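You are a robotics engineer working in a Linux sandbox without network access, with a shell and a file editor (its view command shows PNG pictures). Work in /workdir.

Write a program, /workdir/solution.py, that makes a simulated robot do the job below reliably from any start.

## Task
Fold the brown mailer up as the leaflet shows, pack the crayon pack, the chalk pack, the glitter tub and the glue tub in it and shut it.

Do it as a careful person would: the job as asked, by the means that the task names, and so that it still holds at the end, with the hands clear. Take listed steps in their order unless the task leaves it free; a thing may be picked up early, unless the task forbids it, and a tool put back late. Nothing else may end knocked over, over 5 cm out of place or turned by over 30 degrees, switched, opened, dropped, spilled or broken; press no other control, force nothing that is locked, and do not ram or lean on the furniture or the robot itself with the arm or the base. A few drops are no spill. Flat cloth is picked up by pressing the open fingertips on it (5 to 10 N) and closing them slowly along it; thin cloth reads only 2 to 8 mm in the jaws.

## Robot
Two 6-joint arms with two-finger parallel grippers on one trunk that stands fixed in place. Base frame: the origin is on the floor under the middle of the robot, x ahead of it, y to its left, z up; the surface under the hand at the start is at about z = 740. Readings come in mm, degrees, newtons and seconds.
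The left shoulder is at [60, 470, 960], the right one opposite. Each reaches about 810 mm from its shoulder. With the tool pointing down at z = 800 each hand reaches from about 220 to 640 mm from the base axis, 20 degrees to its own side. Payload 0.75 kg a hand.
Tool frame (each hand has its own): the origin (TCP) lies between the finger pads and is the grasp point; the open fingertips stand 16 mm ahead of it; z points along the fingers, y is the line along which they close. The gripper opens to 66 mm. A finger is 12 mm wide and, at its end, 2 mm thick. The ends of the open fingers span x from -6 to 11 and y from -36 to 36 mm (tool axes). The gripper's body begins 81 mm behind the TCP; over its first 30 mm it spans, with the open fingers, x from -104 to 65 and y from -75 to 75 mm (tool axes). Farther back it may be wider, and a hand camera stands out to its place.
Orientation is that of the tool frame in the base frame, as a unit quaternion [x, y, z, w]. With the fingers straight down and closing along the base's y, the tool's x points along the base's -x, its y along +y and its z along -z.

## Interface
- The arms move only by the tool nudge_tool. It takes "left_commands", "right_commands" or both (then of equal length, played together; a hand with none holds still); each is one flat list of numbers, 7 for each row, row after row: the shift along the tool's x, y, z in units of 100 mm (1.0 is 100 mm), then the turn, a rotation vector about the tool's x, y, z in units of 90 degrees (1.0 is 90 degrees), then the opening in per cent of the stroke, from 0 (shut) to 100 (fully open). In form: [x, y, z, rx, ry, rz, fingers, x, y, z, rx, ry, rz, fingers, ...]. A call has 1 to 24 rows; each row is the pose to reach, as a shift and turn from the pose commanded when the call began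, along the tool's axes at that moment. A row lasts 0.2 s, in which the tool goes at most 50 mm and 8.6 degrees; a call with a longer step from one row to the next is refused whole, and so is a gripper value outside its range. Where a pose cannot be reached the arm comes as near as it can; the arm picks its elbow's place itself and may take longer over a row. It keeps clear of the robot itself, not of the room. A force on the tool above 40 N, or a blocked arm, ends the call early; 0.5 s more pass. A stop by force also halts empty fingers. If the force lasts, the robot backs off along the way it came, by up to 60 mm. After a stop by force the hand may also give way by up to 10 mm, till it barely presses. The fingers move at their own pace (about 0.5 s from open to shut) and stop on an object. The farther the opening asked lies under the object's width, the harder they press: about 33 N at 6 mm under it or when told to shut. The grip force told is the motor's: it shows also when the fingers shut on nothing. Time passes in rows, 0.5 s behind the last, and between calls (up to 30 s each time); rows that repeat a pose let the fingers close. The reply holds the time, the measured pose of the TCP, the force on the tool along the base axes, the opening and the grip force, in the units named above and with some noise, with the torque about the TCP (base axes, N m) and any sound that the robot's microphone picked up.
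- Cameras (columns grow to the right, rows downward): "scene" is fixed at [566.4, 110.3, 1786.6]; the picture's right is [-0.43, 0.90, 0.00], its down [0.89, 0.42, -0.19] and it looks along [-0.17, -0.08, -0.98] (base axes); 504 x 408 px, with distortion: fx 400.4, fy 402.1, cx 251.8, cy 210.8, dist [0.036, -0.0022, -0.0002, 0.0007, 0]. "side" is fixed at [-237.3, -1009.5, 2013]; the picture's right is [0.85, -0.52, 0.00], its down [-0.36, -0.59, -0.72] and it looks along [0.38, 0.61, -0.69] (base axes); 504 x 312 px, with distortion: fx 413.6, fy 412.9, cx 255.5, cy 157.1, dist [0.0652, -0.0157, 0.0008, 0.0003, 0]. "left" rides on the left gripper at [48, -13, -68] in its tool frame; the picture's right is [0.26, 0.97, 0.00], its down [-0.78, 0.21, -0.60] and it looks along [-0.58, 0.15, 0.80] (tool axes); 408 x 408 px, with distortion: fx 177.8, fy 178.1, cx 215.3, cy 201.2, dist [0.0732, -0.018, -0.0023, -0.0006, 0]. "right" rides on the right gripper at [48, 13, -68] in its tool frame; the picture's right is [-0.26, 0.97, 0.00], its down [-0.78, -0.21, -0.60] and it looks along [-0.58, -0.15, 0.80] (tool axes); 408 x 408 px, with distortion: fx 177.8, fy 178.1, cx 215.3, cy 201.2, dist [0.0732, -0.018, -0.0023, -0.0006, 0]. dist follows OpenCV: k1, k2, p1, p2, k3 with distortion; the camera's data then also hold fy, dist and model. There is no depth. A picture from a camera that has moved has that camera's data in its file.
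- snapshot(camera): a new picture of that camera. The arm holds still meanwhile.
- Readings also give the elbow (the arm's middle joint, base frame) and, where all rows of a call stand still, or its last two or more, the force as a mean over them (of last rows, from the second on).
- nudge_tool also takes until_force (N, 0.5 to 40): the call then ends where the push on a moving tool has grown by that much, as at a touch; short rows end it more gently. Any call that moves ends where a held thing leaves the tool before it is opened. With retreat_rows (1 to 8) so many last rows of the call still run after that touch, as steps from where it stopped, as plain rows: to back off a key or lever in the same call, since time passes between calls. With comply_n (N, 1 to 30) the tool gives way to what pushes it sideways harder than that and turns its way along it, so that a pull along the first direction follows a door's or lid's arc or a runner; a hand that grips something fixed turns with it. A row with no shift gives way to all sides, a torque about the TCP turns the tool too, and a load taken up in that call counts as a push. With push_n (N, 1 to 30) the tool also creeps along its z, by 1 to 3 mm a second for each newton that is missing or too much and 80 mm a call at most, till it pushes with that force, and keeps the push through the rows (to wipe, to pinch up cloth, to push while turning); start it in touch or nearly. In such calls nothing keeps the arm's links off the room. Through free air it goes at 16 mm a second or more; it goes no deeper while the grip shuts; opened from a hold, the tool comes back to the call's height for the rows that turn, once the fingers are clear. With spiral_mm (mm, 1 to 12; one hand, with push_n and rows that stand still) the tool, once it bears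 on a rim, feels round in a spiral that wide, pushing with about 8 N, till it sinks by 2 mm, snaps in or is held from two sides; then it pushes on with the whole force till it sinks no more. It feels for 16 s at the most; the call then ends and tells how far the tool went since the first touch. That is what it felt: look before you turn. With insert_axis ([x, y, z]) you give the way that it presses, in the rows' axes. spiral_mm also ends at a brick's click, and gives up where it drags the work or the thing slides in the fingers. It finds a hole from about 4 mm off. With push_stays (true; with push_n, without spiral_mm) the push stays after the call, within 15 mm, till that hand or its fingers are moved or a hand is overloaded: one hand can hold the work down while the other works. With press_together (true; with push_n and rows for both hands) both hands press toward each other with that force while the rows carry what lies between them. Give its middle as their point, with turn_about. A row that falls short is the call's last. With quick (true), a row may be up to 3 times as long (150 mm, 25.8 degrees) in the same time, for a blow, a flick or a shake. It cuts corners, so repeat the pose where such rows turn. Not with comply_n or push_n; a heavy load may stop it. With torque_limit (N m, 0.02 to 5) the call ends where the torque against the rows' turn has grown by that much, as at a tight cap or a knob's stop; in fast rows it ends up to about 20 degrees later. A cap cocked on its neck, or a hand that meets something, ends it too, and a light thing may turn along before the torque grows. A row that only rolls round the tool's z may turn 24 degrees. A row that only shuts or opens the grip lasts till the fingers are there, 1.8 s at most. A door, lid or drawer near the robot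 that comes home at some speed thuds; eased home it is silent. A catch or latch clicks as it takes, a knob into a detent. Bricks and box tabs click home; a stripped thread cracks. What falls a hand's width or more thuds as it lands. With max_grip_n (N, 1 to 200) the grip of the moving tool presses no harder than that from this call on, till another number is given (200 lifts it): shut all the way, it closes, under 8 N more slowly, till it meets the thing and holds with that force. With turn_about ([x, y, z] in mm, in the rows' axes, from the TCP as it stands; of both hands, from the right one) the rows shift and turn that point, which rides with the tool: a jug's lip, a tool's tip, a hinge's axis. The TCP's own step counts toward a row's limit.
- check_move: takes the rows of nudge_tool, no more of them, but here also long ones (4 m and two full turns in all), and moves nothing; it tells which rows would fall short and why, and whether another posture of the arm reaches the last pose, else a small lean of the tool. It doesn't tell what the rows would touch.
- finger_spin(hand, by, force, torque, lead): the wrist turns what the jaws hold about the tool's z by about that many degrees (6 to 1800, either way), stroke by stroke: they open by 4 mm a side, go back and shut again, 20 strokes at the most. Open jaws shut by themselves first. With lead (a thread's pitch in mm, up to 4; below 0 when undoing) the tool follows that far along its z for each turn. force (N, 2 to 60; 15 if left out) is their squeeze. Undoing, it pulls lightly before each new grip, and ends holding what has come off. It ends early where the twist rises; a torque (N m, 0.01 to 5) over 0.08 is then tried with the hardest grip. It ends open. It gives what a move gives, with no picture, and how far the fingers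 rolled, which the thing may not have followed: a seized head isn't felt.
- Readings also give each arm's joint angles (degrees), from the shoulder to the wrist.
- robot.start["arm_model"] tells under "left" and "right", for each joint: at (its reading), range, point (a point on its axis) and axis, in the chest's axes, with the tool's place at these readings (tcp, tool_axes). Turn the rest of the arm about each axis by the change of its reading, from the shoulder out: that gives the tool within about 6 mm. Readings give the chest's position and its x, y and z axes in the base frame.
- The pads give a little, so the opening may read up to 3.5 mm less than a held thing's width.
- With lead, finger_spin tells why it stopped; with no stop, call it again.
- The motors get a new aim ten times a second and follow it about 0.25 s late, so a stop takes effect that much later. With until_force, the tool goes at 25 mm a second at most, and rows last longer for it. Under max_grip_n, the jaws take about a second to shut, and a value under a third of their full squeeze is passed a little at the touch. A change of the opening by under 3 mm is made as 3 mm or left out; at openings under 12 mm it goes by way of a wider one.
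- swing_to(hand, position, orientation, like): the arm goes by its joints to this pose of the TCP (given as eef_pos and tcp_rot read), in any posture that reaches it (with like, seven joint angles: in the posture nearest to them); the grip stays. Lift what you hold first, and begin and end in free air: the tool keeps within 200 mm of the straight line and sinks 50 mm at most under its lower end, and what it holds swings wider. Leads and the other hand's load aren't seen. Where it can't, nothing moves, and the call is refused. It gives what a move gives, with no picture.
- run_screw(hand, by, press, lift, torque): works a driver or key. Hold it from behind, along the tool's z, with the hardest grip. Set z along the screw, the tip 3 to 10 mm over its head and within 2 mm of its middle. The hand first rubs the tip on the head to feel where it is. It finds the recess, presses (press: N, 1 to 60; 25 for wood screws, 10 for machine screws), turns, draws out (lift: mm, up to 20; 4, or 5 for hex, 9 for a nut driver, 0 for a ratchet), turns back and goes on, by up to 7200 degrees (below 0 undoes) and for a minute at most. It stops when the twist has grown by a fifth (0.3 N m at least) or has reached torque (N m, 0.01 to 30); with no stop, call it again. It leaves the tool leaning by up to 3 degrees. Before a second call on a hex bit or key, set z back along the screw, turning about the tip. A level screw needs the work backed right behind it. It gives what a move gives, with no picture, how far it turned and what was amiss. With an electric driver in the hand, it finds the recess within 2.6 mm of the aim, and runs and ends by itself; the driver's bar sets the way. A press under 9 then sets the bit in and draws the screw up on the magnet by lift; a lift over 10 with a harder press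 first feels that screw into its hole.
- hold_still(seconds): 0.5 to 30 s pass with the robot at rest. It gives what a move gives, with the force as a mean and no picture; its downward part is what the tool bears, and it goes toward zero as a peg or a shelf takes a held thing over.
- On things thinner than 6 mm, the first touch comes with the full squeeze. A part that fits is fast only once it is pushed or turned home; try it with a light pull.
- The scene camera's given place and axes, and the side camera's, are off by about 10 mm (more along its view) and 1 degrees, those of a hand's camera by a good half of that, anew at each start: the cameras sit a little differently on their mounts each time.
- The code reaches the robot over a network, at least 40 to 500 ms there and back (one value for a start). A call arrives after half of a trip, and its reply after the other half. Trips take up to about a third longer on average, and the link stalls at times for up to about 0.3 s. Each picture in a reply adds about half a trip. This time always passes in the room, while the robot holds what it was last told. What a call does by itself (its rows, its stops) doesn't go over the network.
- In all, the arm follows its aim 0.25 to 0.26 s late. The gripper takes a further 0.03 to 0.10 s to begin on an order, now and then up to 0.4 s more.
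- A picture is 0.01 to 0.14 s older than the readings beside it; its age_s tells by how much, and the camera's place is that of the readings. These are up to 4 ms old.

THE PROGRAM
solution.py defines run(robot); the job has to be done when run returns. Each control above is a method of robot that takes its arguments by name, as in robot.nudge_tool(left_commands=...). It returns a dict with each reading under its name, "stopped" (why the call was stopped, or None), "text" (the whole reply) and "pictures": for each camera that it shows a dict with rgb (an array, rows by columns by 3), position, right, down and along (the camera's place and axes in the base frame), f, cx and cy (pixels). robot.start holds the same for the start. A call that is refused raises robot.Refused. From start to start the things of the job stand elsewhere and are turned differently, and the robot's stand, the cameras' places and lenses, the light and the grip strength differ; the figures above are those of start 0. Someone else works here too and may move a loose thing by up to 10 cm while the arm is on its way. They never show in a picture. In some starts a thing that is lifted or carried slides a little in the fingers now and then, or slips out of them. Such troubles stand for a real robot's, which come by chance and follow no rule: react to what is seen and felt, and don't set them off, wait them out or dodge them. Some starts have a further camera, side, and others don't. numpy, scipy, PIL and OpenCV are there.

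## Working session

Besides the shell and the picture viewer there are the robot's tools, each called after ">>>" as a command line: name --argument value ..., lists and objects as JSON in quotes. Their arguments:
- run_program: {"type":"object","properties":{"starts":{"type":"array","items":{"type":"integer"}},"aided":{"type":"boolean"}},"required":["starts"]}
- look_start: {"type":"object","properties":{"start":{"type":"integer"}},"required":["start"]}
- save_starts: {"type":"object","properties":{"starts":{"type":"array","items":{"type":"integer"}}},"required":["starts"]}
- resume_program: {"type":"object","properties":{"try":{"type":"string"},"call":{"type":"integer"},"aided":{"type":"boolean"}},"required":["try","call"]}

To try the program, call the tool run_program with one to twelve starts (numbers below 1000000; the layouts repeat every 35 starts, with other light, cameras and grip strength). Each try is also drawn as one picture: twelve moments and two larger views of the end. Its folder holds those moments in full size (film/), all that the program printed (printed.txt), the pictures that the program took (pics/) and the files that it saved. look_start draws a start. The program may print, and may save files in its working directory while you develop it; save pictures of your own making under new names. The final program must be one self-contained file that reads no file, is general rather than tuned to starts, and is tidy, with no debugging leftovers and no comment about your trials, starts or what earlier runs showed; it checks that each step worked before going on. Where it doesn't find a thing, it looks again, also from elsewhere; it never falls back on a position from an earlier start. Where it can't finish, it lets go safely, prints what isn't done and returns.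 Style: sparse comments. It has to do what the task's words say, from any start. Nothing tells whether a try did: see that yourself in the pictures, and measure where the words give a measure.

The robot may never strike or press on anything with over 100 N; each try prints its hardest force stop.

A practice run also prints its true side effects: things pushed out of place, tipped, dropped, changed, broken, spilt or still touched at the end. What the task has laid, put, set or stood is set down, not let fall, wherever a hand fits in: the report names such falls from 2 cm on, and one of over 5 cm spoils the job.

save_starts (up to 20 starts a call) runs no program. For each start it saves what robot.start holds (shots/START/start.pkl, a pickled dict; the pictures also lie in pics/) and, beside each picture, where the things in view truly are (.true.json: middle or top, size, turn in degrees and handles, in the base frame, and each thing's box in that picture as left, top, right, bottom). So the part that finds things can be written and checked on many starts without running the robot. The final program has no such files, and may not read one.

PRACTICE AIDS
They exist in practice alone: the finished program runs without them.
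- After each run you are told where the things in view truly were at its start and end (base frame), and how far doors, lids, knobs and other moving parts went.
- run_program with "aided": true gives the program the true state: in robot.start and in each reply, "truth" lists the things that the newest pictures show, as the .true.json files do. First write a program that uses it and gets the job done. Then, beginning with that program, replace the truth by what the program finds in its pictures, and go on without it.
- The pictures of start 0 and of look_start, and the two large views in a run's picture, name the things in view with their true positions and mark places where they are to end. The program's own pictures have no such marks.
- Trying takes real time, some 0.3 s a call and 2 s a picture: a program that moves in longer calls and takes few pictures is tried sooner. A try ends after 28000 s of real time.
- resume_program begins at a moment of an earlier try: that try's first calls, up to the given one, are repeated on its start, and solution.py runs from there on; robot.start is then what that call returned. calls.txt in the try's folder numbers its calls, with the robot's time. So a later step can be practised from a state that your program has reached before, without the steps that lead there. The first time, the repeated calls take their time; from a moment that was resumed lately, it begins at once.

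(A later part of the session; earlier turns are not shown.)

```bash
cd /workdir && cat exp.py && wc -l src/*.py
```

```text
def experiment(job, tag):
    L, R = job.arms
    job.anchor(L)
    steps = ['at S1', 'back up', 'B ears', 'raised', 'held']
    todo = lambda name: steps.index(tag) < steps.index(name)
    if todo('back up'):
        prise(job, L, (-173.1, 0, (-1, 0)), 59.2, 11, 42, flip=-1)
        sync(job, 'left', 'scene', tag='prised')
        s = Section(job.box, 0, 244.3, (0, 1), job.flip)
        fork(job, L, s, 80, 36, top=44, width=50)
        job.anchor(R); pin(job, R, 1, 150, -8)
        up, over, back = lid_way(job.box, 36, job.flip)
        job.move({L: up}, step=25, hold=0); unpin(job, R)
        job.move({L: over + over[-1:] * 3 + back}, step=28, hold=0)
        unfork(job, L, 45); job.park(R, height=0)
        sync(job, 'left', 'scene', tag='set'); ckpt(job, 'back up')
    if todo('B ears'):
        tow(job, L, 385, 215, 85); sync(job, 'left', 'scene', tag='turned')
        pin(job, R, -1, 150, 0)
        prise(job, L, (173.1, -10, (1, 0)), 59.2, 11, 42, flip=-1)
        sync(job, 'left', 'scene', tag='prised')
        for end in (-1, 1):
            fold_ear(job, L, 1, end)
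        sync(job, 'left', 'scene', tag='ears'); ckpt(job, 'B ears')
    if todo('raised'):
        s3 = Section(job.box, 173.1, 0, (1, 0), -1); s1 = Section(job.box, 103.3, 0, (1, 0), -1)
        r = scoop(job, L, s3, job.box.angles['inner', 1], 59.2)
        into, turn, up, ease = strip_way(s1, r)
        job.move({L: into}, step=8, hold=2, free=True); job.settle(L); job.grip(L, 0)
        job.move({L: turn + up + ease}, step=14, hold=0); unfork(job, L, 75, 30)
        sync(job, 'left', 'scene', tag='raised'); ckpt(job, 'raised')
    if todo('held'):
        hold_front(job, L)
        unpin(job, R); job.anchor(R); sync(job, 'right', 'scene', tag='free')
        prop(job, R, -1, force=18); unfork(job, L, 60, 44)
        sync(job, 'right', 'left', 'scene', tag='held'); ckpt(job, 'held')
    s = Section(job.box, 103.3, -43, (1, 0), -1)
    rise, stand, back, shut = corner_way(s, 1)
    job.go(L, rise[0], 0)
    for part in (rise[1:] + stand, back, shut[:5], shut[5:8], shut[8:]):
        job.move({L: part}, step=8, hold=2, max_grip_n=15); show(job, L, '%.0f' % L.squeeze, s.flip); truth(job, 'left', 'right', 'scene')
    ckpt(job, 'pinched')
    job.grip(L, 0, max_grip_n=200); show(job, L, '%.0f' % L.squeeze); truth(job, 'left', 'scene')
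    unfork(job, L, 70, 40)
    sync(job, 'left', 'scene', tag='set'); ckpt(job, 'rolled')
  354 src/core.py
  125 src/dev.py
  315 src/prim.py
  351 src/see.py
   97 src/task.py
 1242 total
```

```bash
cd /workdir && cat src/prim.py
```

```text
class Section:
    """The upright plane across a crease. Angles rise from the table outside the crease and go on over it."""

    def __init__(self, box, u, v, out, flip=None, lean=0):
        self.origin, self.out, self.lean = box(u, v, HALF_THICK), box.axes @ [*out, 0], lean
        self.flip = flip or (1 if np.cross(self.out, UP) @ (self.origin - [60, 470, 0]) < 0 else -1)

    def way(self, angle):
        return self.out * cos(angle) + UP * sin(angle)

    def at(self, *links):
        return self.origin + sum(length * self.way(angle) for length, angle in zip(links[::2], links[1::2]))

    def push(self, down, inward=0):
        return -down * UP - inward * self.out

    def hand(self, point, angle, width=0, finger=0, load=NO_LOAD):
        """The hand pointing back along an angle, with its inner (+1) or outer (-1) fingertip at a point."""
        axes = tool_axes(-self.way(angle), self.way(angle + 90) * self.flip) @ spin([0, self.lean, 0])
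        point = point + 4 * sin(abs(self.lean)) * self.way(angle)
        return (*put(fingertip(finger * self.flip, width), point, axes), width, load)


def slot_pose(m, s, lean, w):
    along = -UP * cos(lean) - m.u * sin(lean)
    axes = tool_axes(along, m.v)
    if axes[2, 0] > 0: axes = tool_axes(along, -m.v)
    return put(np.array([8.0, 0, 16.5]), m(95 * s, 0, w), axes)


def carry(job, A, x, y, yaw):
    b = job.box
    places = lambda b: [Mailer(b.x + (x - b.x) * t, b.y + (y - b.y) * t, b.yaw + (yaw - b.yaw) * t, b.angles) for t in np.linspace(0, 1, 7)]
    room, s, lean = max((A.room([slot_pose(m, s, lean, 2) for m in places(b)]), s, lean) for s in (1, -1) for lean in (20, -20))
    job.travel({A: slot_pose(b, s, lean, 70)}, TABLE + 130, OPEN)
    print('carry', room, s, lean, job.refit(job.look(A))[::2]); b = job.box
    job.move({A: [slot_pose(b, s, lean, 8)]}, step=14, hold=2, free=True); job.settle(A)
    job.move({A: [(*slot_pose(b, s, lean, 0.5), OPEN, -4 * UP)]}, step=3, hold=1)
    job.grip(A, 20, rows=2, max_grip_n=12); w0 = A.width
    job.move({A: [(*slot_pose(m, s, lean, 0), None, -6 * UP) for m in places(b)]}, step=20, turn=6, hold=2); w = A.width
    job.grip(A, 46, rows=2, max_grip_n=200); job.move({A: [(A.aim[0] + UP * 70, A.aim[1], None, NO_LOAD)]})
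    sync(job, 'left', 'scene', tag='carried w %.1f %.1f' % (w0, w))
    if abs(wrap(job.box.yaw - yaw)) > 6: carry(job, A, x, y, yaw)


def prise(job, A, where, length, grip, tilt, gap=2.5, flip=None, look=True):
    s = Section(job.box, *where, flip)
    inside = 66 - gap - length
    hand = lambda d, w, t, width, load=NO_LOAD: s.hand(s.at(-d, 0, w, 90), 88.1 + t, width, 1, load)
    job.travel({A: hand(inside, 70, 0, 66)[:2]}, TABLE + 110, OPEN)
    if look: print(job.refit(job.look(A))[::2])
    s = Section(job.box, *where, flip)
    force = 16 + grip
    job.move({A: [hand(inside, 7, 0, 66)]}, step=14, hold=2, free=True); job.settle(A)
    job.move({A: [hand(inside, 1.5, 0, 66), hand(inside, 1.5, 0, 66, s.push(14, 2))]}, step=3, hold=2)
    down = 14 + force - A.force[2]; print('bears %.1f' % A.force[2])
    load = s.push(down, 0.2 * force)
    job.move({A: [hand(inside, 1.5, 0, 66, s.push(down, 0.09 * force))]}, hold=0)
    target = 66 - gap - 10 - tilt / 8
    job.grip(A, target, rows=6, max_grip_n=grip)
    w = A.width
    inside = -(A.tip(s.flip) - s.origin) @ s.out
    show(job, A, 'closed %.1f' % inside, s.flip)
    job.move({A: [(*hand(inside, 1.5, t, w)[:2], target, load) for t in np.linspace(0, tilt, 8)]}, step=20, turn=8, hold=0); show(job, A, 'tilt', s.flip)
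    truth(job, A.name)
    wide = min(OPEN, A.width + 7)
    p, axes = hand(inside, 1.5, tilt - 8, wide)[:2]
    job.move({A: [(p, axes, wide, s.push(down / 2)), (p, axes, wide, NO_LOAD), (p - 25 * axes[:, 2], axes), hand(inside + 10, 70, 15, wide)]}, step=14, turn=7, hold=1, max_grip_n=200)


def clasp(job, A, s, grip=20, down=12):
    """Close the upright hand on a flap that stands a little off the table, which stands it up between the fingers."""
    hand = lambda w, width, load=NO_LOAD: s.hand(s.at(-2, 0, w, 90), 88 if width > 20 else 90, width, 1, load)
    job.travel({A: hand(45, 66)[:2]}, 0, OPEN)
    job.move({A: [hand(7, 66)]}, step=14, hold=2, free=True); job.settle(A)
    job.move({A: [hand(1.5, 66), hand(1.5, 66, s.push(down))]}, step=3, hold=0)
    job.move({A: [hand(1.5, w, s.push(down)) for w in (62, 58, 54, 48, 42, 36, 30, 24, 18, 13)]}, hold=0, max_grip_n=grip); show(job, A, 'closing', s.flip); truth(job, A.name)
    job.move({A: [(*hand(1.5, 3)[:2], 0, s.push(down))]}, hold=3, max_grip_n=200); show(job, A, 'clasped', s.flip); truth(job, A.name)


def scoop(job, A, s, angle, length):
    depth = length * sin(angle) - 3.5
    low = lambda d, w: s.hand(s.at(length * cos(angle) - d, 0, w, 90), 44, 30, -1)
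    job.go(A, low(-14, 12), 30); job.settle(A)
    job.move({A: [low(-6, 0.5), low(depth, 0.5)]}, step=6, hold=1)
    r = length - 1.4 * depth - 2
    job.move({A: [(*s.hand(s.at(r, angle + 8), 44, 12)[:2], 12), s.hand(s.at(r, 40), 44, 0)]}, step=3, hold=3, max_grip_n=200)
    return r


def swing(s, r, a0, a1, stiffness):
    way = []
    for a in np.linspace(a0, a1, int(abs(a1 - a0) / 7) + 2):
        down = stiffness * np.interp(a, (40, 65, 90, 180), (0.2, 0.35, 1, 1))
        way.append(s.hand(s.at(r, a), a + 3, 0, 0, s.push(down, 0.28 * down)))
    return way


def kept_clear(m):
    """The mailer, moved out from the robot's stand if it would touch it."""
    axes, origins = m.frames()
    near = min((o + corner @ a[:, :2].T)[:, 0].min() for a, o, (corner, *_) in zip(axes, origins, SIDES))
    return m.moved(max(0, 126 - near))


def haul(job, A, x, y, yaw, lift=2):
    b = job.box
    p, axes = b.local(A.aim[0]), b.axes.T @ A.aim[1]
    n = int(abs(yaw - b.yaw) / 8) + 3
    places = [kept_clear(b.moved((x - b.x) * t, (y - b.y) * t, (yaw - b.yaw) * t)) for t in np.arange(1, n + 1) / n]
    way = [(m(*p) + lift * UP, m.axes @ axes, None, NO_LOAD) for m in places]
    job.move({A: [(A.aim[0] + lift * UP, A.aim[1], None, NO_LOAD)] + way + [(places[-1](*p), way[-1][1])]}, step=25, turn=7, hold=2)
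    job.box = places[-1]


def fork(job, A, s, angle, r, top=62, width=36):
    job.go(A, s.hand(s.at(top + 22, angle), angle + 3, width), width)
    job.move({A: [s.hand(s.at(r, angle), angle + 3, width)]}, step=22, hold=2, free=True)
    job.grip(A, 0, rows=3, max_grip_n=200)


def unfork(job, A, back=75, width=30):
    p, axes = A.aim
    job.move({A: [(p, axes, width, NO_LOAD)] * 3 + [(p - back * axes[:, 2], axes)]}, step=25, hold=0)


def pin_pose(m, side, u, v, w, lean=42):
    axes = tool_axes(-UP * cos(lean) - side * m.u * sin(lean), m.v)
    if axes[2, 0] > 0:
        axes = axes @ spin([0, 0, 180])
    return put(np.array([9.3, 0, 16]), m(side * u, v, w), axes)


def pin(job, A, side, u, v, w=3, force=14, width=60):
    job.go(A, pin_pose(job.box, side, u, v, w + 30), width)
    job.move({A: [pin_pose(job.box, side, u, v, w + 6)]}, step=14, hold=2, free=True); job.settle(A, 1.5)
    job.move({A: [pin_pose(job.box, side, u, v, w - 1), (*pin_pose(job.box, side, u, v, w - 1), None, -force * UP)]}, step=3, hold=1)


def unpin(job, A):
    p, axes = A.aim
    job.move({A: [(p, axes, None, NO_LOAD), (p + 15 * UP, axes), (p + 15 * UP - 130 * axes[:, 2], axes)]}, step=30, hold=0)


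def ear_way(m, side, end, flip, swivel, most, r=38, h=25):
    """The shut fingers' way in behind an ear and round its crease; end is -1 at the front wall and 1 at the back."""
    s, sense = Section(m, side * 103.3, 0, (side * cos(swivel), sin(swivel)), flip), np.sign(most)
    wall, now = m.angles["front" if end < 0 else "back"], m.angles["front ear" if end < 0 else "back ear", side]
    wall = max(wall, 80) if most < 0 else wall
    up, inward = end * m.v * cos(wall) + UP * sin(wall), UP * cos(wall) - end * m.v * sin(wall)
    way = lambda a: side * m.u * cos(a) + inward * sin(a)
    spot = lambda a, off=6.5: m(100 * side, 61.5 * end, HALF_THICK) + r * way(a) + h * up - sense * off * way(a + 90)
    hand = lambda point, a, push=0: s.hand(point, np.interp(abs(a), (0, 60), (38, 42)), 0, 0, sense * push * way(a + 90))
    behind = spot(0, 26 + 55 * sin(max(0, -now)))
    return ([hand(behind + 50 * s.way(38), 0), hand(behind, 0)], [hand(spot(a), a, 1.5) for a in np.linspace(0, most, 12)],
            [hand(spot(a), a) for a in np.linspace(most - 15 * sense, 72 * sense, 4)] + [hand(spot(72 * sense) + 60 * s.way(42), 72)])


def roll_spot(s, outer, inner, r, off=0):
    return s.at(63, outer, 6.8, outer + inner / 10, r, outer + inner, off, outer + inner - 90)


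def raise_way(s, r):
    pose = lambda a, b: s.hand(roll_spot(s, a, b, r), a + b + 3, 0)
    return ([pose(0, b) for b in (95, 105)] + [pose(a, np.interp(a, (0, 25, 50, 85), (112, 102, 86, 57))) for a in np.linspace(0, 85, 11)],
            [pose(a, np.interp(a, (45, 85), (82, 57))) for a in np.linspace(77, 45, 5)])


def lid_way(box, r, flip):
    s = Section(box, 0, 61.5, (0, 1), flip)
    pose = lambda a, h, n=0: s.hand(s.at(183, a, r, h, -1.5 if n else 0, 90), h + 3, 0, 0, s.push(n))
    up = [pose(a, np.interp(a, (0, 60, 98), (80, 84, 96))) for a in range(7, 92, 7)] + [pose(98, 96, 8)]
    over = [pose(a, np.interp(a, (98, 152), (96, 138)), np.interp(a, (98, 120, 150), (8, 5, 3))) for a in range(104, 153, 6)]
    back = [pose(a, np.interp(a, (80, 152), (90, 138))) for a in range(144, 79, -8)]
    return up, over + (over[-1:] + over[-2:1:-1] + over[3:]) * 4, back


def places_between(b, x, y, yaw):
    n = int(abs(yaw - b.yaw) / 8) + 3
    return [kept_clear(b.moved((x - b.x) * t, (y - b.y) * t, (yaw - b.yaw) * t)) for t in np.arange(n + 1) / n]


def tow(job, A, x, y, yaw, r=36):
    """Move the mailer by its front wall."""
    b, wall = job.box, job.box.angles["front"]
    section = lambda m, flip, lean: Section(m, 0, -61.5, (0, -1), flip, lean)
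    held = lambda s: s.hand(s.at(r, 88), 89)
    def merit(flip, lean):
        s = section(b, flip, lean)
        return min(20, A.room([s.hand(s.at(84, wall), 85)] + [held(section(m, flip, lean)) for m in places_between(b, x, y, yaw)])) - abs(lean) / 10
    room, flip, lean = max((merit(flip, lean), flip, lean) for flip in (1, -1) for lean in (0, 15, -15, 30, -30))
    print('tow', room, flip, lean)
    s = section(b, flip, lean)
    job.go(A, s.hand(s.at(88, wall), 85, 50), 50)
    job.move({A: [s.hand(s.at(r + 2, wall), 85, 50)]}, step=22, hold=1, free=True)
    job.move({A: [(*held(s)[:2], 0)]}, step=4, hold=3, max_grip_n=200)
    haul(job, A, x, y, yaw)
    unfork(job, A, 60, 44)


def press_way(s, r, start, end, tilts):
    """The shut fingers' way that folds a raised panel flat from outside, and lets it come back."""
    hand = lambda a, off=4: s.hand(s.at(r, a, off, a - 90), np.interp(a, *tilts), 0)
    p, axes = hand(start, 24)[:2]
    back = [hand(a) for a in np.arange(end - 10, 74, -12)] + [hand(72, 12)]
    return ([(p - 40 * axes[:, 2], axes), hand(start, 24)] + [hand(a) for a in np.linspace(start, end, 14)],
            back + [(back[-1][0] - 50 * back[-1][1][:, 2], back[-1][1])])


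def press(job, A, where, r, start, end, tilts, flips=(1, -1), leans=(0, 20, -20, 35, -35)):
    ways = {(flip, lean): press_way(Section(job.box, *where, flip, lean), r, start, end, tilts) for flip in flips for lean in leans}
    room, key = max((min(15, A.room(sum(way, []))) - abs(key[1]) / 10, key) for key, way in ways.items())
    print('press', room, key)
    down, back = ways[key]
    return down, back


def corner_way(s, side, reach=22, r=46):
    """The fingers across the rolled wall's corner: one holds the outer wall up, the other turns the inner wall down."""
    low = lambda outer: s.at(r, outer, 2, outer - 90)
    def hand(inner):
        across = s.at(63, 89, 6.8, np.interp(inner, (50, 120), (130, 175)), reach, 89 + inner, 2, inner - 1) - low(89)
        return s.hand(low(89), np.degrees(np.arctan2(-across @ s.out, across[2])), min(OPEN, np.linalg.norm(across)), -1,
                      s.push(1, np.interp(inner, (120, 160), (6, 2))))
    def push(outer, tilt, width, force, swung=0):
        p, axes, *rest = s.hand(low(outer), tilt, width, -1, s.push(force / 6, force))
        turn = rot(UP, -25 * side * swung) @ rot(s.way(tilt), 70 * side * swung)
        return (low(outer) + turn @ (p - low(outer)), turn @ axes, *rest)
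    p, axes = s.hand(s.at(r, 34, 10, -56), 38, 0, -1)[:2]
    rise = [(p - 60 * axes[:, 2], axes), (p, axes)] + [push(a, np.interp(a, (40, 78), (36, 24)), 0, (a - 40) / 24) for a in (42, 54, 66, 78)]
    over = [push(78, 24, w, 1.6) for w in (20, 40, 64)]
    turns = np.linspace(0, 1, 9)
    stand = [push(84, 24 + 18 * t, 64, 1.8, t) for t in turns] + [push(86, 42, w, 1.8, 1) for w in (52, 42, 34, 27, 27, 27)] + [push(89, 42, 26, 6, 1)] * 3
    back = [push(89, 42, w, 6, 1) for w in (45, 64)] + [push(89, 30 + 12 * t, 64, 6, t) for t in turns[::-1]]
    return rise + over, stand, back, [hand(b) for b in range(60, 181, 10)]


def merit(arm, box, poses):
    """How well these poses keep off the joints' limits, and the hand's body off the mailer."""
    room = arm.room(poses)
    return room if room < 0 else min(15, room, box.distance(np.vstack([p + BODY @ axes.T for p, axes, *_ in poses])) - 6)


def fold_ear(job, A, side, end, most=140, repeats=0):
    ways = {(flip, swivel): ear_way(job.box, side, end, flip, swivel, most) for flip in (1, -1) for swivel in (0, 10, -10, 20, -20, 30, -30)}
    shape = job.box.bent({"back": 84}) if most < 0 else job.box
    score, key = max((merit(A, shape, sum(way, [])) - abs(key[1]) / 10, key) for key, way in ways.items())
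    print('ear', side, end, round(score), key)
    into, fold, out = ways[key]
    job.go(A, into[0], 0)
    again = fold[-1:] * 2 + fold[-2:-6:-1] + fold[-4:]
    job.move({A: into[1:] + fold + again * repeats + fold[-1:] * 3 + out}, step=16, hold=0)
    job.box = job.box.bent({("front ear" if end < 0 else "back ear", side): 68 * np.sign(most)})


def stand_front(job, A, r=40):
    s = Section(job.box, 30, -61.5, (0, -1))
    wall = job.box.angles["front"]
    job.go(A, s.hand(s.at(88, wall), 85, 50), 50)
    job.move({A: [s.hand(s.at(r + 2, wall), 85, 50)]}, step=22, hold=1, free=True)
    job.move({A: [s.hand(s.at(r, 93), 92, 0)]}, step=4, hold=3, max_grip_n=200)
    unfork(job, A, 60, 44)


def hold_back(job, A, side, r=45):
    s = Section(job.box, 116 * side, 61.5, (0, 1), side, -58)
    wall = job.box.angles["back"]
    p, axes = s.hand(s.at(r, wall), 88)[:2]
    job.go(A, (p - 62 * axes[:, 2], axes), 60)
    job.move({A: [(p, axes)]}, step=22, hold=2, free=True)
    job.move({A: [s.hand(s.at(r, a), 90, w) for a, w in zip(np.linspace(wall, 90, 6), (44, 34, 26, 18, 12, 0))]}, hold=3, max_grip_n=200)
    job.box = job.box.bent({"back": 90})


def prop_pose(m, side, wall, w, u=137, roll=16, lean=43):
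    """The open hand across the flat back ear: one fingertip over the flap, the other finger's edge behind the ear."""
    axes = rot(UP * cos(lean) + side * m.u * sin(lean), roll * side) @ pin_pose(m, side, 0, 0, 0, lean)[1]
    rear = np.sign(axes[:, 1] @ m.v)
    p = put(np.array([9.3, -rear * OPEN / 2, 16]), m(side * u, 0, w), axes)[0]
    depth = np.arange(75)
    u, v, h = m.local(p + np.column_stack([-0.7 - 0.365 * depth, rear * (OPEN / 2 + 0.1 * depth), 16 - depth]) @ axes.T).T
    return p - m.v * (v - 63 - h / np.tan(np.radians(wall)))[(h < 60) & (abs(u) < 155)].min(), axes


def prop(job, A, side, wall=91, force=14):
    """Pin the flap down with one finger while the other stands the back wall up by its flat ear."""
    at = lambda wall, w: prop_pose(job.box, side, wall, w)
    p, axes = at(job.box.angles["back"] - 9, 9)
    job.go(A, (p - 80 * axes[:, 2], axes), OPEN)
    job.move({A: [(p, axes)]}, step=20, hold=1, free=True)
    job.move({A: [at(wall, 8)]}, step=8, hold=2, free=True); job.settle(A, 1.5)
    job.move({A: [at(wall, 2), (*at(wall, 2), None, -force * UP)]}, step=3, hold=1)
    job.box = job.box.bent({"back": 88})


def hold_front(job, A, r=36):
    s = Section(job.box, 20, -61.5, (0, -1))
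    wall = job.box.angles["front"]
    job.go(A, s.hand(s.at(88, wall), 85, 50), 50)
    job.move({A: [s.hand(s.at(r + 2, wall), 85, 50)]}, step=22, hold=1, free=True)
    job.move({A: [s.hand(s.at(r, 92), 92, 0)]}, step=4, hold=3, max_grip_n=200)
    job.move({A: [s.hand(s.at(r, 92), 92, 0, 0, s.push(8))]}, hold=0)


def strip_way(s, r):
    """From a hold on the inner wall: on to the narrow strip beyond it, round the strip's crease and up with the outer wall."""
    held = lambda a, b: s.hand(s.at(69.8, a, r, a + b), a + b + 3, 0)
    deep = lambda d, width: s.hand(s.at(66.4, 22, d, 44), 47, width)
    turn = lambda a, b: s.hand(s.at(63, a, 3.4, a + b), a + b + 8, 0)
    return ([held(a, 44 - a) for a in (0, 8, 15, 22)] + [deep(r + 3, 13)] * 2 + [deep(0, 13)],
            [turn(a, b) for a, b in zip(np.linspace(22, 14, 10), np.linspace(20, 88, 10))],
            [turn(a, np.interp(a, (14, 85), (88, 45))) for a in np.linspace(14, 85, 11)],
            [turn(a, 42) for a in np.linspace(77, 45, 5)])
```

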